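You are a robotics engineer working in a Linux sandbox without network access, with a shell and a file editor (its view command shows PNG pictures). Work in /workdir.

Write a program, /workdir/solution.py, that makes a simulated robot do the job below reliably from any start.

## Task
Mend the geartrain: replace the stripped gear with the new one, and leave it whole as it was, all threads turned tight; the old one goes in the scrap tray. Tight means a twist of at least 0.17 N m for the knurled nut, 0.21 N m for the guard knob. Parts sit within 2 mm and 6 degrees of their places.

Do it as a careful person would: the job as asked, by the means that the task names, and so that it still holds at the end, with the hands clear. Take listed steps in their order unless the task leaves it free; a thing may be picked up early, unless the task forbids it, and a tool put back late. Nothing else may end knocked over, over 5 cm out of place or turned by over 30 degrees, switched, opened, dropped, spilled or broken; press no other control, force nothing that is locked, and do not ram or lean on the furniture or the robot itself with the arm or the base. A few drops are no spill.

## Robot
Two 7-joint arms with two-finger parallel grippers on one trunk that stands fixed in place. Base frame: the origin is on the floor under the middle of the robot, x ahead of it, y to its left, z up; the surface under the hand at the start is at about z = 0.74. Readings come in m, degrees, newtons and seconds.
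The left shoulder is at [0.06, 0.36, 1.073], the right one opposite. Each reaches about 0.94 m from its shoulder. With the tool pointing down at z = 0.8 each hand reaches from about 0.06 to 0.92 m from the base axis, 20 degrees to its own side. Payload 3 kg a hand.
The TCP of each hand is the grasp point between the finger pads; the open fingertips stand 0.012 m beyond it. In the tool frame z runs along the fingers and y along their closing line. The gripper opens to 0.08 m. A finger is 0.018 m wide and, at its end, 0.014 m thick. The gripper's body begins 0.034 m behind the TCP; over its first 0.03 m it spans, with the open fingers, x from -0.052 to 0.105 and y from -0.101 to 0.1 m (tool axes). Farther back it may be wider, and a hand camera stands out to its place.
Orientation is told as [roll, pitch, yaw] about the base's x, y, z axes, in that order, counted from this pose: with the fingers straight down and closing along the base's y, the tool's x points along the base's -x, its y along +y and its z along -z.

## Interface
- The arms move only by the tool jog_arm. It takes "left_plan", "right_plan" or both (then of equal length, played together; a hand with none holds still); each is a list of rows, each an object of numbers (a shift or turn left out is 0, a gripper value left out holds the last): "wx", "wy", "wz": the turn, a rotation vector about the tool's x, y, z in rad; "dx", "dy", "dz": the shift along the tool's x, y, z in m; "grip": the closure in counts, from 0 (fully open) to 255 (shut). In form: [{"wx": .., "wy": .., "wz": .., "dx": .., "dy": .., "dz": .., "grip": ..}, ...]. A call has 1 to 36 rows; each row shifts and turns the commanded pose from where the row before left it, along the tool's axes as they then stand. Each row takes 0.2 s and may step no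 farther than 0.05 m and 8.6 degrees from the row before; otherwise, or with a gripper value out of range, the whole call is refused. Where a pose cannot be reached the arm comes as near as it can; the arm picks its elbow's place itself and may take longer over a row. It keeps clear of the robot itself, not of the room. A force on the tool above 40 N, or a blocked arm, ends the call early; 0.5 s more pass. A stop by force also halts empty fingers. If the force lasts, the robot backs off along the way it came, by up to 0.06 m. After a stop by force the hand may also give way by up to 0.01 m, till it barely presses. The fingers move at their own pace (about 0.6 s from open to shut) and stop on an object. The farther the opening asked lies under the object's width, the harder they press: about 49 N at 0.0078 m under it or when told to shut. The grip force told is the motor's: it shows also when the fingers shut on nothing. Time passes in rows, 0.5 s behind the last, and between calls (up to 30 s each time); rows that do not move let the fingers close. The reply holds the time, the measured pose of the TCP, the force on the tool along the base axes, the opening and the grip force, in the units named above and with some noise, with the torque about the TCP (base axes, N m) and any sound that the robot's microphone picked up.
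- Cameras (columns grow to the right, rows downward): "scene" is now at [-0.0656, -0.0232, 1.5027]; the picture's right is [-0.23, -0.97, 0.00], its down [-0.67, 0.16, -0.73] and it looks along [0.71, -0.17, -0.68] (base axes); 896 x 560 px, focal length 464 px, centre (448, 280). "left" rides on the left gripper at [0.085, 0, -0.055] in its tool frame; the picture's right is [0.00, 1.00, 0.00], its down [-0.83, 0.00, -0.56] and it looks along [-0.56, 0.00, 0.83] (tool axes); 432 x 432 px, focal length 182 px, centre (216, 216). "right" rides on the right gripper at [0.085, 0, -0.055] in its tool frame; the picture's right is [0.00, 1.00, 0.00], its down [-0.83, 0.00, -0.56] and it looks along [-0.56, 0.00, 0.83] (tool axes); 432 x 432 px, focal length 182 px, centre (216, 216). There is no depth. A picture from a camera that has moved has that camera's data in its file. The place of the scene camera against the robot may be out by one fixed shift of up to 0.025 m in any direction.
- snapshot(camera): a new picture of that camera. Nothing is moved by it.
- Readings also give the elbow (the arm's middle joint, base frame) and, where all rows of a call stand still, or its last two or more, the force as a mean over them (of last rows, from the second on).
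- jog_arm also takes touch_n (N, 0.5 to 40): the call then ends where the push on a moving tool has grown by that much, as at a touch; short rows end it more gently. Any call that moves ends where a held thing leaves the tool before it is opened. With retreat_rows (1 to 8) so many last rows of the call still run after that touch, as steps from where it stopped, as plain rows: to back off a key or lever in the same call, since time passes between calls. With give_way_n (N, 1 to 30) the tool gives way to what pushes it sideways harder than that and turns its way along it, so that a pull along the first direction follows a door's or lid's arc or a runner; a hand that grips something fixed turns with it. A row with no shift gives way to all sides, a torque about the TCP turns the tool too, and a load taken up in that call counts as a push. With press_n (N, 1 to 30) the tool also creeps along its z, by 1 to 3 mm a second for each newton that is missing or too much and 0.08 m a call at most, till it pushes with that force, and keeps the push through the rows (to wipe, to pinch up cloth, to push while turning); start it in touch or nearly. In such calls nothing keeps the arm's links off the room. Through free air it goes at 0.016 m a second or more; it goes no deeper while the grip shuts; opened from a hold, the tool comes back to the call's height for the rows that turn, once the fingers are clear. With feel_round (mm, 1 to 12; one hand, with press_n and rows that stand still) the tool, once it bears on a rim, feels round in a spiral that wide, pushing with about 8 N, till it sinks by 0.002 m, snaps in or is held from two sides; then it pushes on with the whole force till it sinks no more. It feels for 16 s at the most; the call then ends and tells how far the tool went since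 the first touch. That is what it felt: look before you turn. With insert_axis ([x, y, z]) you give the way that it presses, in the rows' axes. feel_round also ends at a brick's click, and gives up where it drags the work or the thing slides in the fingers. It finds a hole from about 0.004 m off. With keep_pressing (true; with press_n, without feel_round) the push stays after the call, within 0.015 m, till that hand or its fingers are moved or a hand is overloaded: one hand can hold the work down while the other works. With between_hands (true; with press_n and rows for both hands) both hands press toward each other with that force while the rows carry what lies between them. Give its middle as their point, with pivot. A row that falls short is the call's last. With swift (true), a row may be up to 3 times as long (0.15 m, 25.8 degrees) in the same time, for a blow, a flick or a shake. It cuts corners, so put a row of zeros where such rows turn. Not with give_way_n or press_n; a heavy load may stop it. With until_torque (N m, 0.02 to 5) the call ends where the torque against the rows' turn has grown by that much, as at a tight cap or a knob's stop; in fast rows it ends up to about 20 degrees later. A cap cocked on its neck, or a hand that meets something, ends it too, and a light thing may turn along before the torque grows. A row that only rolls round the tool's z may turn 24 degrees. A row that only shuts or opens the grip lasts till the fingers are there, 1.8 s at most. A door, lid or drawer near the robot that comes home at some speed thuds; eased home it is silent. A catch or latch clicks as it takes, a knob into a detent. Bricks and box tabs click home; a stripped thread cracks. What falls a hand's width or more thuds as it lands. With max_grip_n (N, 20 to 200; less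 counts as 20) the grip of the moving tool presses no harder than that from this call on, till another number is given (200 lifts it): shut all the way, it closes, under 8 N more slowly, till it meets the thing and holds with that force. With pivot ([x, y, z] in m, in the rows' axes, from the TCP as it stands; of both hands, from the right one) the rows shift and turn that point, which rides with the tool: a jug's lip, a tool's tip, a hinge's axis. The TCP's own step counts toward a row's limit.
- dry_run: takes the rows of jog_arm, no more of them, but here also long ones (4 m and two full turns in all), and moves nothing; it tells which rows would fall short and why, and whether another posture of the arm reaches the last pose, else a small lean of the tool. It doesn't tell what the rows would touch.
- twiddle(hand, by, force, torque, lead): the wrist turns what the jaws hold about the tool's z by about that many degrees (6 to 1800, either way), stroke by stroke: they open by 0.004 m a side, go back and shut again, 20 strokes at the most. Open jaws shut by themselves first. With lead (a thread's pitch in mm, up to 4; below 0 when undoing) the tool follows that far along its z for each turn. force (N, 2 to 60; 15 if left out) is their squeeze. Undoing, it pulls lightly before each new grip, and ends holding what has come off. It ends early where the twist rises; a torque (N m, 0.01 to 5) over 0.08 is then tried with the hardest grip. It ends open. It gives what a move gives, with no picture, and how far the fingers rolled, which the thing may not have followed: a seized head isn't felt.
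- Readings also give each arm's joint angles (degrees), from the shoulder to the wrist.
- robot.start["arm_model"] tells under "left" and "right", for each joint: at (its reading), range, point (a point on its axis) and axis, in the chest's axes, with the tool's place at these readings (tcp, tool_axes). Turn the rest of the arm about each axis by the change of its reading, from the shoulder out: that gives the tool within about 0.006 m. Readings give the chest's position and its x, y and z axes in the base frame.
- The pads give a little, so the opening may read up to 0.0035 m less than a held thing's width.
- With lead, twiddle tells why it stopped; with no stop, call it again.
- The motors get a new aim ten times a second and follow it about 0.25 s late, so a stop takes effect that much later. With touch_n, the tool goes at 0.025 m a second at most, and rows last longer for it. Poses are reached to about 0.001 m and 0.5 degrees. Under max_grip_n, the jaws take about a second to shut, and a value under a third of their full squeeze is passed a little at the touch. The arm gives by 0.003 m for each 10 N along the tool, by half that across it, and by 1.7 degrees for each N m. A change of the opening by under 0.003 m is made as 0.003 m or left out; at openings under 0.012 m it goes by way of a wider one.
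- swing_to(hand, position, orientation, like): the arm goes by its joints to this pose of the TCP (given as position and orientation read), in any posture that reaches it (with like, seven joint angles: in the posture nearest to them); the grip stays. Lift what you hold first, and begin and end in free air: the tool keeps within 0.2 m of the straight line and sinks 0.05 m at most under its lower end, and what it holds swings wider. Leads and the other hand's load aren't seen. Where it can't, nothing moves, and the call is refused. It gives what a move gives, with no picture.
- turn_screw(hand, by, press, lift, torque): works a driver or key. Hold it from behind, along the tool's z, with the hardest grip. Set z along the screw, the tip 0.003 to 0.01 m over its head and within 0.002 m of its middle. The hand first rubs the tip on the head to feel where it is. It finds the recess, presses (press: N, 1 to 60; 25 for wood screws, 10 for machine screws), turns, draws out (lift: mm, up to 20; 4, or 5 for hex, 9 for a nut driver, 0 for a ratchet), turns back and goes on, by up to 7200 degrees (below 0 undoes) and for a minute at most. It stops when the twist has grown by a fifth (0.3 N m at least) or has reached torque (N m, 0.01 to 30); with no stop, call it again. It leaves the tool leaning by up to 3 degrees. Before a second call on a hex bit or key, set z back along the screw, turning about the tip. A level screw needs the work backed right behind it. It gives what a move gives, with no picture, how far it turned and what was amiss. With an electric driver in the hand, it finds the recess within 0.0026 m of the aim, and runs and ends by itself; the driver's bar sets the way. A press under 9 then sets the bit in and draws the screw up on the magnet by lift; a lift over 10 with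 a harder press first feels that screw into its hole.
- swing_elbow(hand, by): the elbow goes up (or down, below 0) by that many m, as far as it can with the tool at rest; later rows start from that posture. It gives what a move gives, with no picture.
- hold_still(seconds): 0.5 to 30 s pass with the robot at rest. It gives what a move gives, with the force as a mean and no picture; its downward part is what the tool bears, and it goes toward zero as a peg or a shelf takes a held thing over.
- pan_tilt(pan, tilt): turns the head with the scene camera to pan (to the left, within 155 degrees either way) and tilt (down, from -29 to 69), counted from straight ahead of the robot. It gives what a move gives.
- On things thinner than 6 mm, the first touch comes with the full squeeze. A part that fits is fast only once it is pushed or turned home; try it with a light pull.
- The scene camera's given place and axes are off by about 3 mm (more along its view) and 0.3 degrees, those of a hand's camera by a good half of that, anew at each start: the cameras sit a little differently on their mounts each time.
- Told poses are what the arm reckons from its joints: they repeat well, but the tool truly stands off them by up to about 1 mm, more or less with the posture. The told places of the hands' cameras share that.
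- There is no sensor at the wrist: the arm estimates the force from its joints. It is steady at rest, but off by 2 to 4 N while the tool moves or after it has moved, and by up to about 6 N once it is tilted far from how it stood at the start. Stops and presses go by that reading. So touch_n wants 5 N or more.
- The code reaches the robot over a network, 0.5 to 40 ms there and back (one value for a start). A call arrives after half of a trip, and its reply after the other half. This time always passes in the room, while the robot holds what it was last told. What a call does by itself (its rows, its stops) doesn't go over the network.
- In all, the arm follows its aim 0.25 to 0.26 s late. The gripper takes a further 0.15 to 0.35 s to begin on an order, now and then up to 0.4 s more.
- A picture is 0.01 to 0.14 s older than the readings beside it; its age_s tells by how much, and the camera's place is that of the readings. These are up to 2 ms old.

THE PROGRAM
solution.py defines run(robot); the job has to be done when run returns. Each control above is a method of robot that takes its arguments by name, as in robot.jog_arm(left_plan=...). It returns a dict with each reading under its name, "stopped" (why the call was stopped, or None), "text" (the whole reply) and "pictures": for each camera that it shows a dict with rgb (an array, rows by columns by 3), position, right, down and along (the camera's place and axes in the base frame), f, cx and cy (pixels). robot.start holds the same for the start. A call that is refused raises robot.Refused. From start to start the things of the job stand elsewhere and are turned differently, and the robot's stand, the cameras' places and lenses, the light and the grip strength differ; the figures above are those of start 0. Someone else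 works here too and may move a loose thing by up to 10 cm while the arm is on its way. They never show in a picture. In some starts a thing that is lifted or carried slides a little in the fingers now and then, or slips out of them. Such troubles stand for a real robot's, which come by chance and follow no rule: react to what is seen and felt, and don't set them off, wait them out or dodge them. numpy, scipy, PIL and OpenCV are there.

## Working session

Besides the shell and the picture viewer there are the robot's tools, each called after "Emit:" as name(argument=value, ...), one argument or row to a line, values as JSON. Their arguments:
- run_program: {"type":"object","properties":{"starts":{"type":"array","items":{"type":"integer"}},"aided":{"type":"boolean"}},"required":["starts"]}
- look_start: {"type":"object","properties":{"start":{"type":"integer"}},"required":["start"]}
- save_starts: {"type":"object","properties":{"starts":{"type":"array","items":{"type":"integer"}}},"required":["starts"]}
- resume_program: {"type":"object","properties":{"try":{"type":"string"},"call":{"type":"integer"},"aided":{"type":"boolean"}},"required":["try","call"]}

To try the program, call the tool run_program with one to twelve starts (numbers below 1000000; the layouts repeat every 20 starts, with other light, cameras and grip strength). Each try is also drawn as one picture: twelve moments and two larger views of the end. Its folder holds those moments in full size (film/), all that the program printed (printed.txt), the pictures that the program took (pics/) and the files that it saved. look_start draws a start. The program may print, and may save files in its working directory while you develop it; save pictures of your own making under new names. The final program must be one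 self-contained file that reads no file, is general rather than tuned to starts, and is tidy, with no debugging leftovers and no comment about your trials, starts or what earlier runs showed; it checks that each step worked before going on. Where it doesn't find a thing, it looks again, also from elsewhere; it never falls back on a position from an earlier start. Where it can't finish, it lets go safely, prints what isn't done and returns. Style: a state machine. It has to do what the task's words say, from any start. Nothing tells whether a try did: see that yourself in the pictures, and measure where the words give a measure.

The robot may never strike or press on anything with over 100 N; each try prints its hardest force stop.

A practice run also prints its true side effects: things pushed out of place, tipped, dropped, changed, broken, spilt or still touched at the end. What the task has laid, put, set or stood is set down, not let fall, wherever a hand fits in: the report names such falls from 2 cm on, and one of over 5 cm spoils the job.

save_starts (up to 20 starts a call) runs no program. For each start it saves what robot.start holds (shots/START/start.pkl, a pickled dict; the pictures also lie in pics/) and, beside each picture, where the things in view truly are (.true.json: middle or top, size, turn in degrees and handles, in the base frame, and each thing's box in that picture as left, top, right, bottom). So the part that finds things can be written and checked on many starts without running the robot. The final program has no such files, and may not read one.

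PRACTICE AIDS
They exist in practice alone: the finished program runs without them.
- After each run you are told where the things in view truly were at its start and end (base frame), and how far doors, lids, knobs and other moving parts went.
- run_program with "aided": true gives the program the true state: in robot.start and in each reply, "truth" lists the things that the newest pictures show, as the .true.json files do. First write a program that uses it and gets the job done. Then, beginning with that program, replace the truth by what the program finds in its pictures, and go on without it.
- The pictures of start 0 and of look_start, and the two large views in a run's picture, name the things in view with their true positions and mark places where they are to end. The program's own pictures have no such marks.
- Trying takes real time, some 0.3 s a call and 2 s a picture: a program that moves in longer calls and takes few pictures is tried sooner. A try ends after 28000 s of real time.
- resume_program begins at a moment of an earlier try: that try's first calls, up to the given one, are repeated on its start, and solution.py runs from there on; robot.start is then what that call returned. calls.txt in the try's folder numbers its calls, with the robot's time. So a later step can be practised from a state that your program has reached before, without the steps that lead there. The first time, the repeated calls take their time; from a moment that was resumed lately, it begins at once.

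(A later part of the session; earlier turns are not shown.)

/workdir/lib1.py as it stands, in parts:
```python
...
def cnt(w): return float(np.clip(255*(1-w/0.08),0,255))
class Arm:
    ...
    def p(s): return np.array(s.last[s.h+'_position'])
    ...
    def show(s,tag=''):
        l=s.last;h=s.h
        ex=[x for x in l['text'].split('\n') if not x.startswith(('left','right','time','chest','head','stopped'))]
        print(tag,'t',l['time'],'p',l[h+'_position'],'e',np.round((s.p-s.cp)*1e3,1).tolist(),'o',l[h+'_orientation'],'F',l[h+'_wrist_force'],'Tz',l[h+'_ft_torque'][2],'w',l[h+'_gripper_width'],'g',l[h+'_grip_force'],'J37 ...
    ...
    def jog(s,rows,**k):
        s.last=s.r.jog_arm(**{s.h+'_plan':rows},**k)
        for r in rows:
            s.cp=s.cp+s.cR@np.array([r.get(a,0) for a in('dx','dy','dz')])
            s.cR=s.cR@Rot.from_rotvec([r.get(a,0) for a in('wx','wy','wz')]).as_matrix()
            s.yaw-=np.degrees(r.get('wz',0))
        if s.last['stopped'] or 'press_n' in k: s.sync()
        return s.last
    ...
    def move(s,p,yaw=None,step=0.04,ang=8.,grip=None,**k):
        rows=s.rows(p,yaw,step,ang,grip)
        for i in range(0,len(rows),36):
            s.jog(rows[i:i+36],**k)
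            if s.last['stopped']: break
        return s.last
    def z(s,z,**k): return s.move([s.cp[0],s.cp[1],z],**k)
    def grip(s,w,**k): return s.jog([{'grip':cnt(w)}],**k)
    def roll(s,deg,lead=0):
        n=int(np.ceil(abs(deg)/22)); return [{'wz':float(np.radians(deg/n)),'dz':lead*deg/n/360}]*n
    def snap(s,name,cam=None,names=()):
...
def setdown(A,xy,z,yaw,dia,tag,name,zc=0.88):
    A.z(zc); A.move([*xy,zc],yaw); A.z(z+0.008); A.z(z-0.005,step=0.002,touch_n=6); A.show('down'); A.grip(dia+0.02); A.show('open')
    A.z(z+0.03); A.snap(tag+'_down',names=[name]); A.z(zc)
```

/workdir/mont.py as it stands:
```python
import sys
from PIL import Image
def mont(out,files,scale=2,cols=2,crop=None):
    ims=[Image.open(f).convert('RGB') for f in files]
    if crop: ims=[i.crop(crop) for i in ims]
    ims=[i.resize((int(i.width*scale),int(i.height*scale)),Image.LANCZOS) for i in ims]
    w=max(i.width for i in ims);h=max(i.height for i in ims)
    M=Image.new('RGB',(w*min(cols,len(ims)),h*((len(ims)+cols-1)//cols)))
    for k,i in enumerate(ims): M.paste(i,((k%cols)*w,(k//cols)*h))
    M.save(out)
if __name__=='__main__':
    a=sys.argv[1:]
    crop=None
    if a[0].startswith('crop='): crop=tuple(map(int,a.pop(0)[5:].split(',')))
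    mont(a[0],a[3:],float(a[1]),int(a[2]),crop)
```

```bash
cd /workdir; head -50 runs/005*/printed.txt | cut -c1-220; tail -2 runs/005*/calls.txt
```

```text
at t 4.8 p [0.6649, -0.3259, 0.8354] e [-0.1, 0.1, 0.4] o [-0.1, 0.1, -60.0] F [0.7, 0.6, -3.1] Tz -0.08 w 0.0459 g 0.0 J37 -0.4 62.9  
undo0 t 7.9 p [0.6652, -0.326, 0.8361] e [0.2, 0.0, 0.4] o [0.2, 0.0, 140.1] F [-0.8, -1.8, -0.4] Tz 0.2 w 0.0288 g 49.2 J37 36.4 -115.7  
undo1 t 14.2 p [0.6655, -0.3264, 0.8368] e [0.5, -0.4, 0.4] o [0.2, 0.1, 140.2] F [1.2, -4.4, -2.5] Tz 0.21 w 0.0288 g 48.4 J37 35.3 -116.4  
undo2 t 20.9 p [0.6653, -0.3262, 0.8381] e [0.3, -0.2, 1.0] o [-0.2, 0.1, 140.2] F [1.7, -1.9, -2.7] Tz -0.1 w 0.0288 g 49.4 J37 34.8 -117.1  
undo3 t 27.4 p [0.6655, -0.3264, 0.8392] e [0.5, -0.4, 1.4] o [-0.1, 0.2, 140.2] F [1.7, -0.7, -3.3] Tz 0.16 w 0.0288 g 49.5 J37 35.1 -116.9  
undo4 t 33.6 p [0.665, -0.3261, 0.8401] e [0.0, -0.1, 1.6] o [0.1, 0.1, 140.0] F [0.3, -1.2, -2.2] Tz 0.12 w 0.0288 g 49.1 J37 35.5 -116.4  
undo5 t 40.2 p [0.6657, -0.3264, 0.8407] e [0.7, -0.4, 1.5] o [-0.1, 0.0, 140.2] F [3.1, -3.9, -3.2] Tz -0.06 w 0.0288 g 48.6 J37 34.6 -117.5  
undo6 t 47.3 p [0.6652, -0.326, 0.8419] e [0.2, 0.0, 2.0] o [0.1, 0.1, 140.1] F [0.1, -0.7, -4.4] Tz 0.19 w 0.0291 g 49.4 J37 33.7 -117.8  
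undo7 t 53.4 p [0.665, -0.3261, 0.8432] e [0.0, -0.1, 2.6] o [0.0, 0.1, 140.2] F [1.6, -0.6, -2.8] Tz 0.02 w 0.0285 g 48.5 J37 34.4 -117.8  
  pull t 54.5 p [0.665, -0.3261, 0.8432] e [0.0, -0.1, -0.4] o [0.0, 0.1, 140.1] F [2.6, -0.4, -10.9] Tz 0.02 w 0.0285 g 49.3 J37 34.4 -117.6  
undo8 t 62.2 p [0.6649, -0.3259, 0.8436] e [-0.1, 0.1, 2.3] o [0.1, 0.2, 139.9] F [0.6, 0.6, -2.4] Tz 0.05 w 0.0288 g 49.3 J37 33.4 -117.8  
  pull t 63.3 p [0.6649, -0.326, 0.8437] e [-0.1, 0.0, -0.6] o [0.0, 0.2, 139.8] F [1.8, 0.9, -10.7] Tz 0.03 w 0.0288 g 49.0 J37 33.4 -117.8  
undo9 t 71.1 p [0.6654, -0.3262, 0.8446] e [0.4, -0.2, 2.7] o [0.1, 0.2, 140.2] F [0.1, -4.1, -2.5] Tz 0.08 w 0.0285 g 48.9 J37 34.2 -117.8  
  pull t 72.2 p [0.6654, -0.3262, 0.8446] e [0.4, -0.2, -0.3] o [0.0, 0.1, 140.5] F [2.6, -3.7, -7.3] Tz 0.06 w 0.0285 g 49.3 J37 34.3 -118.1  
undo10 t 79.8 p [0.6655, -0.3258, 0.8467] e [0.5, 0.2, 4.1] o [0.3, 0.1, 140.1] F [1.2, -1.9, -2.3] Tz 0.04 w 0.0288 g 49.1 J37 33.5 -118.2  
  pull t 81.0 p [0.6657, -0.3256, 0.8494] e [0.7, 0.4, 3.8] o [0.2, 0.1, 139.8] F [1.4, -0.6, -2.1] Tz -0.02 w 0.0288 g 49.0 J37 33.7 -118.1  
      TRUE kR_off guard knob [0.665, -0.325, 0.841] -48.0 0 [0.831, 0.85]
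      TRUE kR_up guard knob [0.665, -0.325, 0.866] -48.0 0 [0.856, 0.875]
down t 90.5 p [0.5655, -0.3793, 0.7581] e [0.0, 0.0, 0.0] o [0.0, -0.1, -0.1] F [1.8, -0.9, -0.7] Tz 0.08 w 0.0288 g 49.2 J37 9.8 9.5 stopped in row 7 (right hand): the force on the tool changed by as much as was asked; 
open t 91.6 p [0.5656, -0.3793, 0.758] e [0.1, 0.0, -0.1] o [0.0, -0.1, -0.1] F [1.6, -1.0, -0.9] Tz 0.08 w 0.0496 g 0.1 J37 9.7 9.5  
      TRUE kR_down guard knob [0.566, -0.379, 0.749] 172.0 0 [0.74, 0.759]
at t 96.8 p [0.6646, -0.1334, 0.8352] e [-0.4, 0.6, 0.2] o [-0.1, 0.2, -60.0] F [0.3, -0.2, -1.5] Tz 0.11 w 0.0456 g 0.0 J37 10.6 86.3  
undo0 t 99.9 p [0.6655, -0.1343, 0.8357] e [0.5, -0.3, 0.0] o [0.2, 0.2, 140.4] F [3.1, -2.0, -2.1] Tz 0.04 w 0.0288 g 48.9 J37 45.2 -94.2  
undo1 t 106.5 p [0.6656, -0.1345, 0.8367] e [0.6, -0.5, 0.3] o [0.1, 0.1, 140.5] F [6.4, -2.0, -5.0] Tz -0.03 w 0.0288 g 48.9 J37 45.3 -94.5  
undo2 t 112.6 p [0.6653, -0.1341, 0.8379] e [0.3, -0.1, 0.8] o [-0.1, 0.1, 140.4] F [3.4, 0.9, -0.8] Tz 0.06 w 0.0288 g 48.6 J37 45.4 -94.3  
undo3 t 118.9 p [0.6656, -0.1346, 0.8387] e [0.6, -0.6, 0.9] o [0.0, 0.2, 140.4] F [4.2, 0.0, -3.2] Tz 0.05 w 0.0288 g 48.8 J37 45.8 -94.2  
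undo4 t 125.2 p [0.6659, -0.1347, 0.84] e [0.9, -0.7, 1.5] o [0.1, 0.2, 140.3] F [0.9, -2.8, -2.5] Tz 0.02 w 0.0288 g 49.2 J37 45.7 -94.1  
undo5 t 131.2 p [0.6654, -0.1344, 0.841] e [0.4, -0.4, 1.8] o [0.1, 0.1, 140.2] F [3.4, -2.5, -2.4] Tz 0.11 w 0.0285 g 49.2 J37 46.1 -93.9  
undo6 t 137.5 p [0.6652, -0.1344, 0.8417] e [0.2, -0.4, 1.8] o [0.0, 0.1, 140.3] F [4.9, -0.8, -2.9] Tz 0.05 w 0.0291 g 48.9 J37 45.5 -94.4  
undo7 t 144.3 p [0.6651, -0.1343, 0.8431] e [0.1, -0.3, 2.5] o [0.0, 0.1, 140.0] F [4.3, 1.0, -2.0] Tz -0.03 w 0.0285 g 49.0 J37 45.7 -94.2  
  pull t 145.4 p [0.6651, -0.1343, 0.8431] e [0.1, -0.3, -0.5] o [0.0, 0.1, 140.0] F [7.0, 2.2, -8.1] Tz -0.01 w 0.0285 g 48.8 J37 45.7 -94.2  
undo8 t 152.4 p [0.6655, -0.1344, 0.844] e [0.5, -0.4, 2.7] o [-0.1, 0.0, 140.1] F [3.8, -1.5, -2.8] Tz -0.09 w 0.0291 g 49.7 J37 45.7 -94.5  
  pull t 153.5 p [0.6654, -0.1344, 0.844] e [0.4, -0.4, -0.3] o [-0.2, 0.0, 140.2] F [7.3, 1.3, -8.8] Tz -0.11 w 0.0291 g 48.7 J37 45.8 -94.6  
undo9 t 160.4 p [0.6652, -0.1341, 0.8445] e [0.2, -0.1, 2.6] o [0.0, 0.1, 140.3] F [4.1, -1.7, -1.9] Tz -0.11 w 0.0285 g 48.9 J37 44.9 -95.0  
  pull t 161.5 p [0.6652, -0.1341, 0.8445] e [0.2, -0.1, -0.4] o [0.0, 0.1, 140.3] F [6.2, -1.3, -5.9] Tz -0.13 w 0.0285 g 49.5 J37 44.9 -95.0  
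undo10 t 168.3 p [0.6651, -0.1338, 0.8462] e [0.1, 0.2, 3.6] o [0.1, 0.1, 140.0] F [1.3, 0.5, -1.7] Tz 0.03 w 0.0288 g 49.1 J37 45.1 -94.7  
  pull t 169.4 p [0.6648, -0.1342, 0.8484] e [-0.2, -0.2, 2.8] o [0.1, 0.1, 139.9] F [1.4, -0.2, -1.3] Tz 0.04 w 0.0288 g 48.2 J37 45.3 -94.7  
      TRUE kL_off guard knob [0.665, -0.134, 0.84] -45.0 0 [0.831, 0.85]
      TRUE kL_up guard knob [0.664, -0.134, 0.865] -45.0 0 [0.856, 0.875]
down t 178.6 p [0.5642, -0.0795, 0.758] e [0.0, 0.0, 0.0] o [0.0, 0.1, 0.3] F [0.2, -0.7, -1.3] Tz -0.06 w 0.0288 g 49.5 J37 19.7 47.1 stopped in row 7 (right hand): the force on the tool changed by as much as was asked;
open t 179.7 p [0.5642, -0.0795, 0.758] e [0.0, 0.0, 0.0] o [0.0, 0.1, 0.3] F [0.0, -0.3, -1.1] Tz -0.07 w 0.0499 g 0.1 J37 19.7 47.1  
      TRUE kL_down guard knob [0.564, -0.08, 0.749] 175.0 0 [0.74, 0.759]
guard t 187.3 p [0.6644, -0.2307, 0.8351] e [-0.6, -0.7, 0.1] o [0.1, 0.1, 89.6] F [1.1, -0.4, -1.9] Tz -0.04 w 0.0136 g 49.1 J37 35.3 -57.1  
      TRUE g_grip gear guard [0.664, -0.23, 0.829] -90.0 0 [0.815, 0.842]
lift t 189.3 p [0.6648, -0.2309, 0.8454] e [-0.2, -0.9, 0.4] o [0.1, 0.1, 89.6] F [1.0, 0.6, -2.5] Tz -0.2 w 0.0136 g 49.4 J37 36.0 -57.6  
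lift t 190.7 p [0.6644, -0.2308, 0.8654] e [-0.6, -0.8, 0.4] o [0.1, 0.1, 89.6] F [0.6, -1.6, -3.0] Tz 0.17 w 0.0136 g 49.0 J37 37.4 -58.6  
      TRUE g_up gear guard [0.664, -0.23, 0.859] -90.0 0 [0.845, 0.873]
down t 196.1 p [0.4844, -0.2293, 0.76] e [0.0, 0.0, 0.0] o [0.1, 0.0, 89.6] F [1.4, -0.1, -0.1] Tz -0.09 w 0.0136 g 48.7 J37 26.9 -39.0 stopped in row 7 (right hand): the force on the tool changed by as much as was asked
open t 197.3 p [0.4842, -0.2302, 0.7601] e [-0.2, -0.9, 0.1] o [0.1, 0.0, 89.6] F [1.6, -0.1, -0.1] Tz -0.09 w 0.0496 g 0.0 J37 26.9 -39.0  
      TRUE g_down gear guard [0.484, -0.229, 0.754] -90.0 0 [0.74, 0.767]
103 204.7 s jog_arm
104 204.7 s snapshot
```

```bash
cd /workdir/runs/005_start0 && python3 ../../mont.py crop=86,110,346,370 ../../view/a.png 2.2 3 kR_up.png kR_down.png g_up.png g_down.png studR.png nut.png
```

```text
(no output)
```

View /workdir/view/a.png

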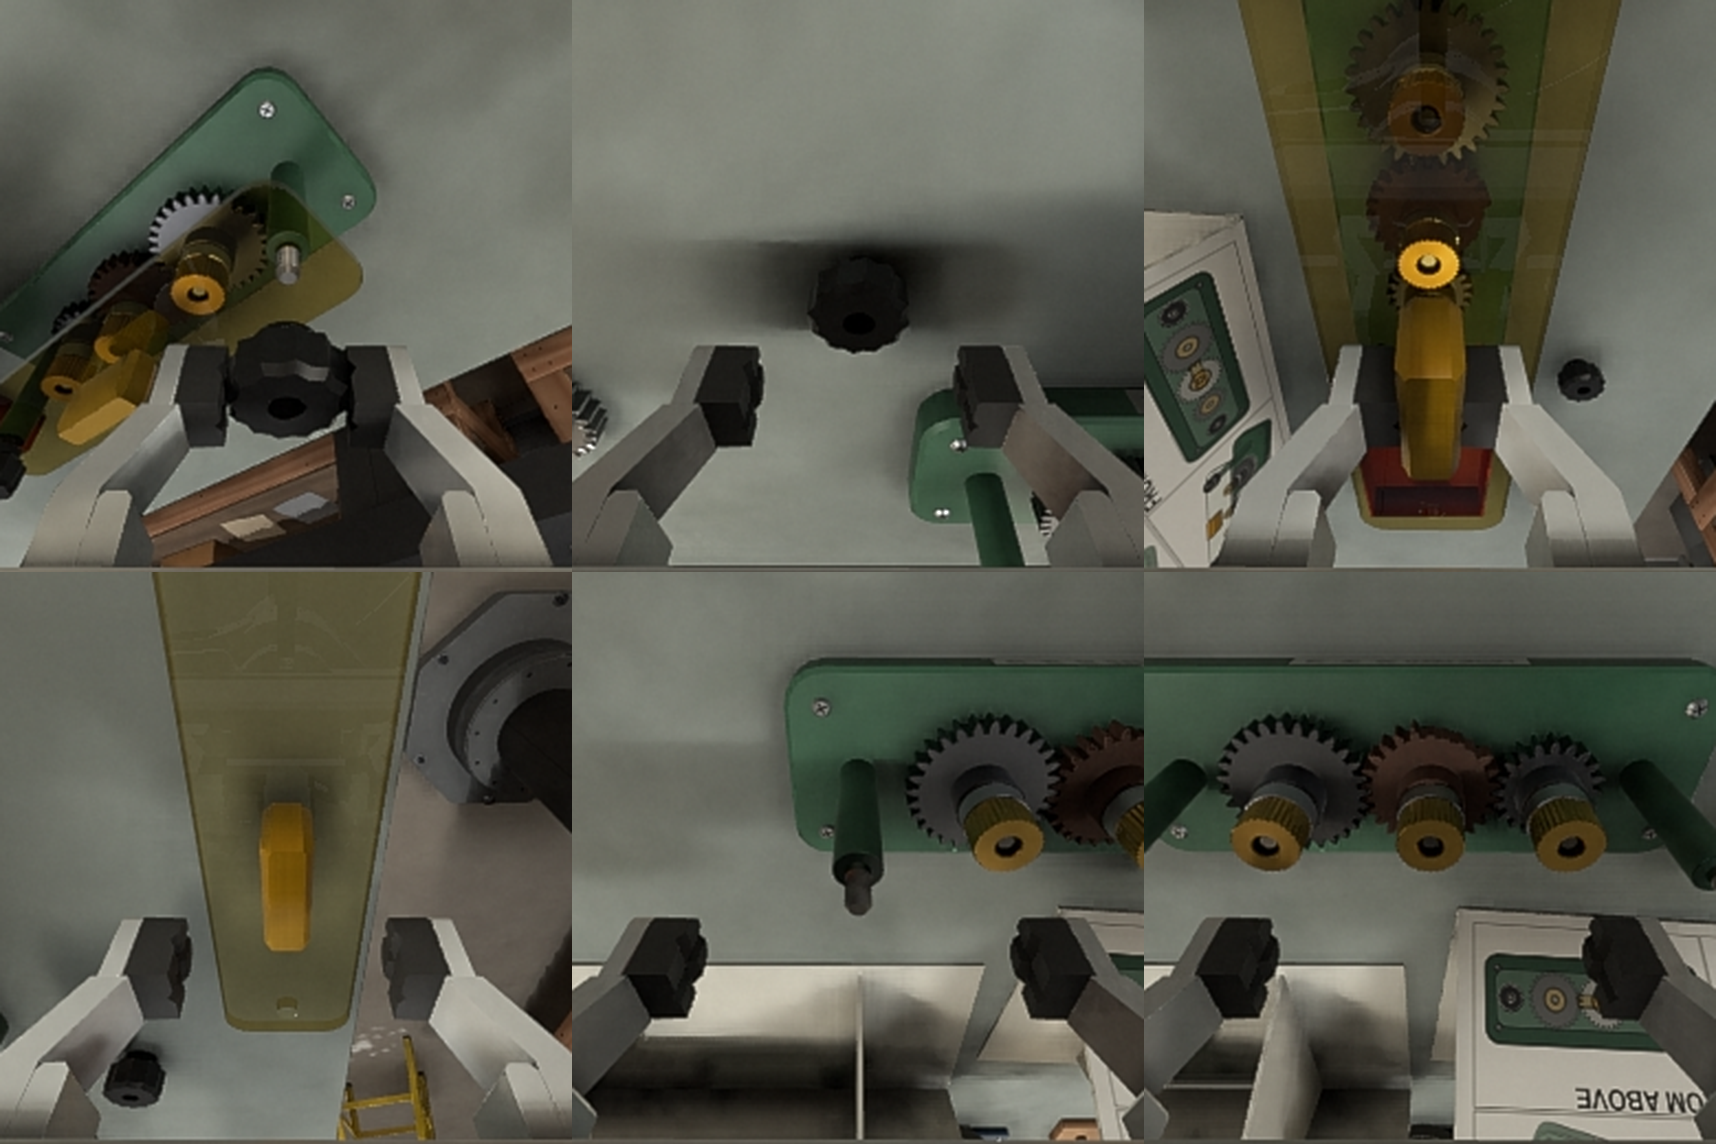

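```bash
cd /workdir && cat > ex5.py <<'EOF'
def unscrew(A,xy,z,dia,tag,name,lo=-60,hi=140):
    A.move([*xy,z+0.04],lo,grip=dia+0.012); A.move([*xy,z],step=0.015); A.show('at')
    for i in range(16):
        A.jog([{'grip':255}]+A.roll(-(hi-lo),0.00125)); A.show('undo%d'%i)
        if i>=4:
            z0=A.p[2]; F0=A.F; A.jog([{'dz':-0.0015}]*2+[{}]); A.show('  pull')
            if A.p[2]>z0+0.0015: break
            A.jog([{'dz':0.003}])
        A.jog([{'grip':cnt(dia+0.01)}]+A.roll(hi-lo)); A.cp[2]=A.p[2]
    A.snap(tag+'_off',names=[name])
    A.z(A.cp[2]+0.025,step=0.01); A.snap(tag+'_up',names=[name])
def run(robot):
    A=Arm(robot,'right')
    g=np.array([0.665,-0.23]); m=g+[0,0.008]
    unscrew(A,m,0.803,0.023,'n','knurled nut')
    setdown(A,g+[-0.10,-0.07],0.753,0,0.023,'n','knurled nut')
    A.move([*m,0.86],50,grip=0.036); A.z(0.82); A.snap('c_above'); A.z(0.7953,step=0.01); A.grip(0); A.show('collar'); A.snap('c_grip',names=['thrust collar'])
    A.z(0.815,step=0.004); A.show('lift'); A.z(0.835,step=0.01); A.snap('c_up',names=['thrust collar'])
    setdown(A,g+[-0.10,0.0],0.753,0,0.024,'c','thrust collar')
    A.move([*m,0.86],50,grip=0.036); A.z(0.81); A.snap('o_above'); A.z(0.785,step=0.01); A.grip(0); A.show('old'); A.snap('o_grip',names=['stripped gear'])
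    A.z(0.80,step=0.003); A.show('lift'); A.z(0.83,step=0.005); A.show('lift'); A.z(0.85); A.snap('o_up',names=['stripped gear'])
    setdown(A,[0.67,0.03],0.769,0,0.024,'o','stripped gear',zc=0.89)
    A.move([*m,0.89],0,grip=0.08); A.z(0.83); A.snap('shaft1')
    A.move([*(m+[0.03,0]),0.83],0); A.snap('shaft2')
    A.z(0.86); A.move([*m,0.86],50); A.z(0.81);  A.snap('shaft3'); A.z(0.88)
EOF
cat lib1.py ex5.py > solution.py
```

```text
(no output)
```

Emit:
resume_program(
  try="runs/005_start0",
  call=104,
  aided=true,
)

```text
start 0: the program ran to its end; ended at 341 s after 92 calls; force stops 0; side effects: none; picture: runs/006_start0/film.png
truly, at the start (base frame, m): small gear middle [0.665, -0.176, 0.771], turned -90.0 degrees; thrust collar middle [0.665, -0.176, 0.786], turned -90.0 degrees; new gear middle [0.634, -0.514, 0.751], turned -119.0 degrees; thrust collar middle [0.665, -0.222, 0.786], turned -90.0 degrees; large gear middle [0.665, -0.276, 0.771], turned -90.0 degrees; thrust collar middle [0.665, -0.276, 0.786], turned -90.0 degrees; gear guard middle [0.665, -0.23, 0.828], turned -90.0 degrees; knurled nut middle [0.665, -0.176, 0.797], turned -90.0 degrees; knurled nut middle [0.665, -0.222, 0.797], turned -90.0 degrees; knurled nut middle [0.665, -0.276, 0.797], turned -90.0 degrees; guard knob middle [0.665, -0.134, 0.829], turned -90.0 degrees; guard knob middle [0.665, -0.326, 0.829], turned -90.0 degrees; stripped gear middle [0.665, -0.222, 0.771], turned -90.0 degrees; scrap tray top [0.67, 0.03, 0.744], turned -90.0 degrees; gear leaflet middle [0.874, -0.005, 0.873], turned -95.0 degrees; scrap tray middle [0.67, 0.03, 0.754], turned -90.0 degrees
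truly, at the end (base frame, m): small gear middle [0.665, -0.176, 0.771], turned -90.0 degrees; thrust collar middle [0.665, -0.176, 0.786], turned -90.0 degrees; new gear middle [0.634, -0.514, 0.751], turned -119.0 degrees; thrust collar middle [0.565, -0.231, 0.744], turned -140.0 degrees; large gear middle [0.665, -0.276, 0.771], turned -90.0 degrees; thrust collar middle [0.665, -0.276, 0.786], turned -90.0 degrees; gear guard middle [0.484, -0.229, 0.754], turned -90.0 degrees; knurled nut middle [0.665, -0.176, 0.797], turned -90.0 degrees; knurled nut middle [0.566, -0.3, 0.746], turned 172.0 degrees; knurled nut middle [0.665, -0.276, 0.797], turned -90.0 degrees; guard knob middle [0.564, -0.08, 0.749], turned 175.0 degrees; guard knob middle [0.566, -0.379, 0.749], turned 172.0 degrees; stripped gear middle [0.672, -0.028, 0.779], turned -126.0 degrees; scrap tray top [0.67, 0.03, 0.744], turned -90.0 degrees; scrap tray middle [0.67, 0.03, 0.754], turned -90.0 degrees; gear leaflet middle [0.874, -0.005, 0.873], turned -95.0 degrees
, 0.0] o [0.1, -0.1, 0.2] F [0.5, -0.5, -1.6] Tz 0.15 w 0.0217 g 48.7 J37 23.2 32.4 stopped in row 5 (right hand): the force on the tool changed by as much as was asked; the commanded pose now lies on the row's line, as far along as the tool got 
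open t 295.9 p [0.5651, -0.2999, 0.7555] e [-0.5, -1.0, -0.1] o [0.1, -0.1, 0.2] F [0.2, 0.3, -0.6] Tz 0.16 w 0.0428 g 0.1 J37 23.1 32.3  
      TRUE n_down knurled nut [0.566, -0.3, 0.746] 172.0 0 [0.74, 0.753]
collar t 303.1 p [0.665, -0.2227, 0.7948] e [0.0, -0.7, -0.5] o [-0.1, 0.2, 49.7] F [1.8, 0.0, -1.7] Tz 0.09 w 0.0229 g 49.0 J37 34.5 -13.1  
      TRUE c_grip thrust collar [0.665, -0.222, 0.787] -90.0 1 [0.782, 0.791]
lift t 304.7 p [0.665, -0.2229, 0.8138] e [0.0, -0.9, -1.2] o [-0.1, 0.2, 49.7] F [0.7, 1.0, -2.9] Tz 0.0 w 0.0229 g 48.8 J37 37.2 -13.3  
      TRUE c_up thrust collar [0.665, -0.223, 0.826] -90.0 1 [0.822, 0.831]
down t 311.7 p [0.5648, -0.2314, 0.7524] e [0.0, 0.0, 0.0] o [0.0, -0.1, -0.1] F [-0.6, -0.5, 0.0] Tz -0.13 w 0.0229 g 49.3 J37 23.6 40.3 stopped in row 6 (right hand): the force on the tool changed by as much as was asked; the commanded pose now lies on the row's line, as far along as the tool got 
open t 312.8 p [0.5648, -0.2314, 0.7524] e [0.0, 0.0, 0.0] o [0.0, -0.1, -0.1] F [0.2, -0.1, -1.2] Tz -0.13 w 0.0437 g 0.1 J37 23.6 40.3  
      TRUE c_down thrust collar [0.565, -0.231, 0.744] -140.0 0 [0.74, 0.748]
old t 320.1 p [0.6652, -0.2218, 0.7846] e [0.2, 0.2, -0.4] o [0.0, 0.1, 49.8] F [-0.9, 0.5, -1.0] Tz 0.07 w 0.0251 g 49.1 J37 33.6 -12.9  
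      TRUE o_grip stripped gear [0.665, -0.222, 0.771] -90.0 0 [0.76, 0.782]
lift t 321.8 p [0.6651, -0.2217, 0.7994] e [0.1, 0.3, -0.6] o [0.0, 0.1, 49.7] F [2.8, 1.4, -3.5] Tz -0.08 w 0.0251 g 49.3 J37 34.6 -13.6  
lift t 323.5 p [0.6653, -0.2222, 0.8294] e [0.3, -0.2, -0.6] o [0.0, 0.0, 49.8] F [1.5, -0.4, -2.1] Tz 0.08 w 0.0251 g 49.5 J37 38.0 -14.4  
      TRUE o_up stripped gear [0.665, -0.222, 0.835] -90.0 0 [0.824, 0.846]
down t 329.3 p [0.6721, -0.0274, 0.7903] e [0.0, 0.0, 0.0] o [0.0, 0.0, 11.6] F [-0.2, -1.9, -0.3] Tz 0.04 w 0.0254 g 49.3 J37 29.6 34.6 stopped in row 3 (right hand): the force on the tool changed by as much as was asked; the commanded pose now lies on the row's line, as far along as the tool got 
open t 330.4 p [0.6723, -0.0271, 0.7904] e [0.2, 0.3, 0.1] o [0.0, 0.0, 11.6] F [-0.4, -1.8, 1.8] Tz 0.09 w 0.0443 g 0.0 J37 29.6 34.6  
      TRUE o_down stripped gear [0.672, -0.028, 0.779] -126.0 0 [0.768, 0.79]
```

```bash
cd /workdir; ls runs; head -24 runs/006*/printed.txt | cut -c1-200; tail -2 runs/006*/calls.txt; cd runs/006*;  python3 ../../mont.py crop=106,130,326,350 ../../view/a.png 2 4 n_up.png n_down.png c_above.png c_grip.png c_up.png c_down.png o_above.png o_up.png o_down.png shaft1.png shaft2.png shaft3.png
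```

```text
002_start0
003_start0
004_start0
004_start13
005_start0
006_start0
at t 207.9 p [0.6653, -0.2216, 0.8031] e [0.3, 0.4, 0.1] o [0.3, -0.1, -59.8] F [1.8, 0.4, -1.6] Tz -0.02 w 0.0347 g 0.0 J37 12.3 81.1  
undo0 t 211.1 p [0.6652, -0.2224, 0.8037] e [0.2, -0.4, 0.0] o [0.1, 0.0, 140.2] F [1.5, -2.1, -5.1] Tz -0.02 w 0.0217 g 49.2 J37 47.5 -96.8  
undo1 t 217.1 p [0.6654, -0.2226, 0.8045] e [0.4, -0.6, 0.0] o [0.0, 0.0, 140.5] F [1.1, -3.4, -1.2] Tz -0.04 w 0.022 g 49.2 J37 47.7 -97.1  
undo2 t 223.2 p [0.6651, -0.2221, 0.8062] e [0.1, -0.1, 0.9] o [0.1, 0.1, 140.2] F [-0.2, -3.2, -3.2] Tz 0.02 w 0.0217 g 48.7 J37 47.7 -96.9  
undo3 t 229.6 p [0.6656, -0.2225, 0.8066] e [0.6, -0.5, -0.4] o [0.0, 0.1, 140.4] F [1.2, -2.3, -3.6] Tz -0.21 w 0.0217 g 48.3 J37 47.4 -97.4  
undo4 t 235.8 p [0.6651, -0.2222, 0.8079] e [0.1, -0.2, -0.2] o [0.1, 0.2, 140.5] F [-0.2, -5.1, -0.8] Tz 0.1 w 0.0217 g 49.2 J37 48.4 -96.9  
  pull t 236.9 p [0.6651, -0.2222, 0.8079] e [0.1, -0.2, -3.2] o [0.2, 0.1, 140.4] F [2.0, -3.7, -7.8] Tz 0.09 w 0.0217 g 48.9 J37 48.4 -96.8  
undo5 t 244.1 p [0.6654, -0.2225, 0.8086] e [0.4, -0.5, -0.6] o [-0.1, 0.1, 140.4] F [0.2, -2.7, -2.2] Tz 0.23 w 0.0214 g 49.0 J37 48.3 -97.0  
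  pull t 245.3 p [0.6654, -0.2225, 0.8086] e [0.4, -0.5, -3.6] o [0.0, 0.0, 140.2] F [2.1, -2.4, -8.8] Tz 0.21 w 0.0214 g 48.5 J37 48.3 -96.8  
undo6 t 252.2 p [0.6653, -0.2223, 0.8098] e [0.3, -0.3, 0.1] o [0.0, 0.0, 140.3] F [0.6, -3.1, -2.6] Tz 0.0 w 0.022 g 49.0 J37 48.3 -97.1  
  pull t 253.4 p [0.6653, -0.2223, 0.8098] e [0.3, -0.3, -2.9] o [0.0, -0.1, 140.3] F [2.4, -3.2, -9.4] Tz 0.05 w 0.022 g 49.0 J37 48.3 -97.1  
undo7 t 260.8 p [0.6652, -0.2221, 0.8106] e [0.2, -0.1, 0.0] o [0.0, 0.1, 140.5] F [1.3, -3.6, -1.5] Tz 0.1 w 0.0214 g 48.6 J37 48.0 -97.4  
  pull t 261.9 p [0.6651, -0.2222, 0.8107] e [0.1, -0.2, -2.9] o [0.0, 0.1, 140.5] F [2.5, -3.7, -6.9] Tz 0.13 w 0.0214 g 48.9 J37 48.0 -97.4  
undo8 t 268.7 p [0.6655, -0.2223, 0.8114] e [0.5, -0.3, -1.0] o [-0.1, 0.0, 140.2] F [-1.2, -3.9, -2.2] Tz 0.04 w 0.022 g 49.0 J37 48.1 -97.2  
  pull t 269.8 p [0.6655, -0.2223, 0.8114] e [0.5, -0.3, -4.0] o [-0.1, 0.0, 140.2] F [2.3, -1.9, -10.4] Tz 0.05 w 0.0217 g 49.4 J37 48.1 -97.3  
undo9 t 276.6 p [0.6652, -0.2225, 0.8126] e [0.2, -0.5, 0.2] o [0.0, 0.2, 140.4] F [0.1, -1.6, -1.8] Tz -0.09 w 0.0214 g 49.0 J37 48.7 -97.0  
  pull t 277.7 p [0.6652, -0.2226, 0.8126] e [0.2, -0.6, -2.8] o [0.0, 0.1, 140.4] F [2.5, -1.7, -7.5] Tz -0.07 w 0.0214 g 48.7 J37 48.7 -97.0  
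undo10 t 284.8 p [0.6656, -0.2221, 0.8141] e [0.6, -0.1, 0.3] o [-0.2, 0.1, 140.2] F [1.7, -0.4, -2.8] Tz 0.08 w 0.0217 g 48.4 J37 48.5 -97.1  
  pull t 285.9 p [0.6653, -0.2217, 0.817] e [0.3, 0.3, 0.2] o [-0.3, 0.1, 140.0] F [2.6, 1.5, -2.5] Tz 0.17 w 0.0217 g 49.2 J37 48.8 -97.1  
      TRUE n_off knurled nut [0.665, -0.221, 0.808] -49.0 0 [0.801, 0.815]
      TRUE n_up knurled nut [0.664, -0.221, 0.833] -49.0 0 [0.826, 0.84]
down t 294.8 p [0.5656, -0.2989, 0.7556] e [0.0, 0.0, 0.0] o [0.1, -0.1, 0.2] F [0.5, -0.5, -1.6] Tz 0.15 w 0.0217 g 48.7 J37 23.2 32.4 stopped in row 5 (right hand): the force on the tool changed by 
open t 295.9 p [0.5651, -0.2999, 0.7555] e [-0.5, -1.0, -0.1] o [0.1, -0.1, 0.2] F [0.2, 0.3, -0.6] Tz 0.16 w 0.0428 g 0.1 J37 23.1 32.3  
      TRUE n_down knurled nut [0.566, -0.3, 0.746] 172.0 0 [0.74, 0.753]
195 339.6 s snapshot
196 340.7 s jog_arm
```

View /workdir/view/a.png

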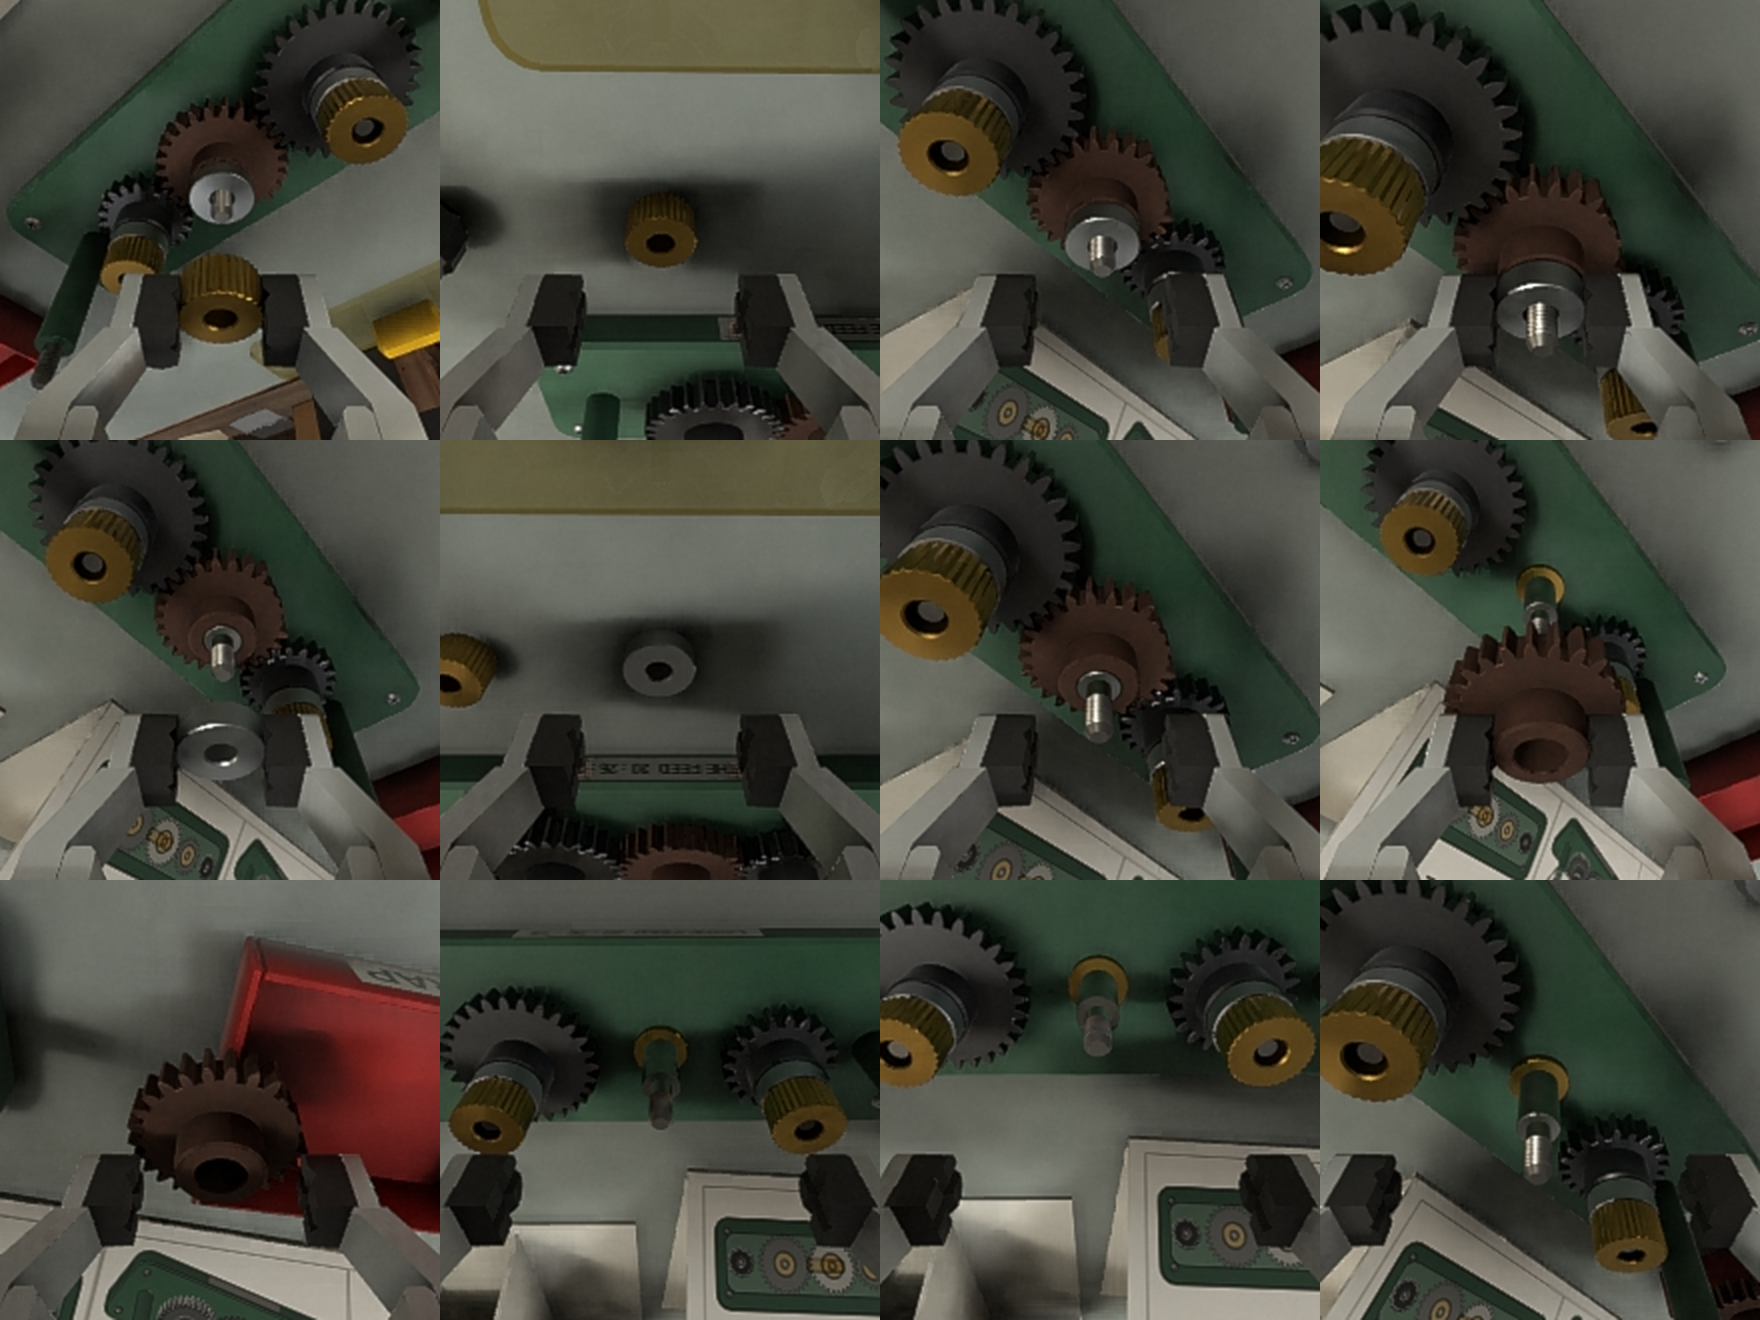

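```bash
cd /workdir && cat > ex6.py <<'EOF'
def probe(A,xy,z0,z1,tag,name,offs,yaw):
    for o in offs:
        A.move([xy[0]+o[0]*1e-3,xy[1]+o[1]*1e-3,z0],yaw,step=0.01)
        A.z(z1,step=0.002,touch_n=8); A.last['stopped']=A.last['stopped'] and 'STOP'; A.show('%s off %s'%(tag,o))
        A.z(z0,step=0.005)
def run(robot):
    A=Arm(robot,'right')
    g=np.array([0.665,-0.23]); m=g+[0,0.008]
    A.move([0.634,-0.514,0.88],0,grip=0.05); A.z(0.80); A.z(0.765,step=0.01); A.grip(0); A.show('new'); A.snap('w_grip',names=['new gear'])
    A.z(0.87); A.move([*m,0.87],50+1.3+6.9-5*13.846+50+19.23); A.show('over'); A.z(0.832);  A.snap('w_over',names=['new gear'])
    y=A.yaw
    probe(A,m,0.832,0.80,'gear','new gear',[(0,0),(1,0),(2,0),(3,0)],y)
    A.move([*m,0.832],y); A.z(0.783,step=0.002,touch_n=8); A.show('teeth'); A.snap('w_teeth',names=['new gear','small gear','large gear'])
    for i in range(3):
        A.jog([{'wz':np.radians(2)}]*4+[{'wz':-np.radians(2)}]*8+[{'wz':np.radians(2)}]*4,press_n=6); A.show('wiggle'); A.snap('w_wig',names=['new gear','small gear','large gear'])
        if A.p[2]<0.787: break
    A.grip(0.036); A.z(0.82);  A.snap('w_done',names=['new gear','small gear','large gear']); A.z(0.87)
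    A.move([0.565,-0.231,0.87],0); A.z(0.77); A.z(0.753,step=0.005); A.grip(0); A.show('collar'); A.z(0.87); A.move([*m,0.87],50); A.z(0.82); A.snap('c_over',names=['thrust collar'])
    probe(A,m,0.82,0.797,'collar','thrust collar',[(0,0),(1,0),(2,0),(0,2),(3,0)],50)
    A.snap('c_over2',names=['thrust collar'])
    A.move([*m,0.82],50); A.z(0.79,step=0.002,touch_n=8); A.show('collar down'); A.grip(0.036); A.z(0.82); A.snap('c_done',names=['thrust collar']); A.z(0.87)
    A.move([0.566,-0.30,0.87],0); A.z(0.77); A.z(0.753,step=0.005); A.grip(0); A.show('nut'); A.z(0.87); A.move([*m,0.87],50); A.z(0.82); A.snap('n_over',names=['knurled nut'])
    probe(A,m,0.82,0.80,'nut','knurled nut',[(0,0),(1,0),(2,0),(0,2),(3,0),(0,0)],50)
    A.snap('n_over2',names=['knurled nut'])
EOF
cat lib1.py ex6.py > solution.py
```

```text
(no output)
```

Emit:
resume_program(
  try="runs/006_start0",
  call=196,
  aided=true,
)

```text
start 0: the program ran to its end; ended at 458 s after 87 calls; force stops 2, the hardest at 40 N; side effects: gear idler nut is still touched; picture: runs/007_start0/film.png
truly, at the start (base frame, m): small gear middle [0.665, -0.176, 0.771], turned -90.0 degrees; thrust collar middle [0.665, -0.176, 0.786], turned -90.0 degrees; new gear middle [0.634, -0.514, 0.751], turned -119.0 degrees; thrust collar middle [0.665, -0.222, 0.786], turned -90.0 degrees; large gear middle [0.665, -0.276, 0.771], turned -90.0 degrees; thrust collar middle [0.665, -0.276, 0.786], turned -90.0 degrees; gear guard middle [0.665, -0.23, 0.828], turned -90.0 degrees; knurled nut middle [0.665, -0.176, 0.797], turned -90.0 degrees; knurled nut middle [0.665, -0.222, 0.797], turned -90.0 degrees; knurled nut middle [0.665, -0.276, 0.797], turned -90.0 degrees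; guard knob middle [0.665, -0.134, 0.829], turned -90.0 degrees; guard knob middle [0.665, -0.326, 0.829], turned -90.0 degrees; stripped gear middle [0.665, -0.222, 0.771], turned -90.0 degrees; scrap tray top [0.67, 0.03, 0.744], turned -90.0 degrees; gear leaflet middle [0.874, -0.005, 0.873], turned -95.0 degrees; scrap tray middle [0.67, 0.03, 0.754], turned -90.0 degrees
truly, at the end (base frame, m): small gear middle [0.665, -0.175, 0.771], turned -95.0 degrees; thrust collar middle [0.665, -0.176, 0.786], turned -90.0 degrees; new gear middle [0.665, -0.222, 0.771], turned -60.0 degrees; thrust collar middle [0.664, -0.222, 0.786], turned -90.0 degrees; large gear middle [0.665, -0.277, 0.771], turned -94.0 degrees; thrust collar middle [0.665, -0.276, 0.786], turned -90.0 degrees; gear guard middle [0.484, -0.229, 0.754], turned -90.0 degrees; knurled nut middle [0.665, -0.176, 0.797], turned -90.0 degrees; knurled nut middle [0.664, -0.222, 0.812], turned -142.0 degrees; knurled nut middle [0.665, -0.276, 0.797], turned -90.0 degrees; guard knob middle [0.564, -0.08, 0.749], turned 175.0 degrees; guard knob middle [0.566, -0.379, 0.749], turned 172.0 degrees; stripped gear middle [0.672, -0.028, 0.779], turned -126.0 degrees; scrap tray top [0.67, 0.03, 0.744], turned -90.0 degrees; scrap tray middle [0.67, 0.03, 0.754], turned -90.0 degrees; gear leaflet middle [0.874, -0.005, 0.873], turned -95.0 degrees
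2217, 0.7951] e [0.7, 0.3, -1.9] o [0.1, 0.0, 49.5] F [0.7, -0.1, -0.2] Tz 0.14 w 0.0229 g 49.0 J37 31.4 -15.2  
collar off (1, 0) t 408.6 p [0.6661, -0.2216, 0.811] e [0.0, 0.0, 0.0] o [0.1, 0.0, 49.5] F [0.7, -0.5, -1.4] Tz -0.06 w 0.0229 g 48.9 J37 33.4 -15.3 STOP 
collar off (2, 0) t 412.2 p [0.6664, -0.2217, 0.8117] e [0.0, 0.0, 0.0] o [0.2, 0.0, 50.0] F [0.0, -0.5, -1.5] Tz 0.09 w 0.0229 g 49.2 J37 33.4 -16.0 STOP 
collar off (0, 2) t 415.6 p [0.6659, -0.2208, 0.8113] e [0.0, 0.0, 0.0] o [0.1, 0.0, 50.0] F [0.2, 0.1, -1.3] Tz 0.08 w 0.0229 g 48.9 J37 33.2 -15.9 STOP 
collar off (3, 0) t 419.2 p [0.6676, -0.2214, 0.8126] e [0.0, 0.0, 0.0] o [-0.5, 0.2, 50.0] F [0.6, -0.6, -0.2] Tz -0.08 w 0.0229 g 49.0 J37 32.7 -15.6 STOP 
      TRUE c_over2 thrust collar [0.667, -0.222, 0.811] -90.0 0 [0.807, 0.815]
collar down t 424.6 p [0.6658, -0.2216, 0.7951] e [0.0, 0.0, 0.0] o [0.2, 0.0, 50.0] F [1.8, -0.5, -0.8] Tz 0.14 w 0.0229 g 48.9 J37 31.6 -15.6 stopped in row 15 (right hand): the force on the tool changed by as much as was asked; the commanded pose now lies on the row's line, as far along as the tool got 
      TRUE c_done thrust collar [0.664, -0.222, 0.786] -90.0 0 [0.782, 0.79]
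nut t 433.2 p [0.5655, -0.3005, 0.7525] e [-0.5, -0.5, -0.5] o [0.1, -0.2, 0.3] F [0.6, 0.2, -1.6] Tz -0.06 w 0.022 g 49.4 J37 19.1 28.9  
      TRUE n_over knurled nut [0.664, -0.222, 0.814] -139.0 0 [0.807, 0.82]
nut off (0, 0) t 439.8 p [0.6649, -0.2223, 0.8106] e [0.0, 0.0, 0.0] o [-0.2, -0.1, 50.3] F [1.5, -0.9, -2.0] Tz 0.02 w 0.022 g 48.9 J37 32.4 -16.4 STOP 
nut off (1, 0) t 443.4 p [0.6652, -0.2222, 0.8108] e [0.0, 0.0, 0.0] o [0.2, 0.1, 49.8] F [0.1, 0.3, -1.3] Tz -0.02 w 0.0217 g 49.6 J37 32.4 -16.4 STOP 
nut off (2, 0) t 446.7 p [0.6662, -0.2209, 0.8118] e [0.0, 0.0, 0.0] o [-0.1, -0.1, 49.9] F [0.2, 3.4, -3.2] Tz -0.09 w 0.0217 g 48.9 J37 32.2 -16.3 STOP 
nut off (0, 2) t 450.4 p [0.6661, -0.2208, 0.8119] e [0.0, 0.0, 0.0] o [-0.1, -0.1, 50.4] F [0.2, -0.5, -1.4] Tz 0.05 w 0.0217 g 48.9 J37 32.1 -16.7 STOP 
nut off (3, 0) t 453.6 p [0.6662, -0.2208, 0.8122] e [0.0, 0.0, 0.0] o [0.1, 0.1, 49.8] F [-1.7, 0.3, -3.1] Tz -0.07 w 0.0217 g 49.0 J37 31.9 -16.5 STOP ['stops so far: 1, the hardest at 40 N']
nut off (0, 0) t 456.9 p [0.6655, -0.2212, 0.8136] e [0.0, 0.0, 0.0] o [0.6, -0.2, 49.8] F [1.9, 0.2, -3.0] Tz -0.04 w 0.0217 g 48.6 J37 32.3 -17.1 STOP ['stops so far: 2, the hardest at 40 N']
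      TRUE n_over2 knurled nut [0.664, -0.222, 0.812] -142.0 1 [0.806, 0.819]
```

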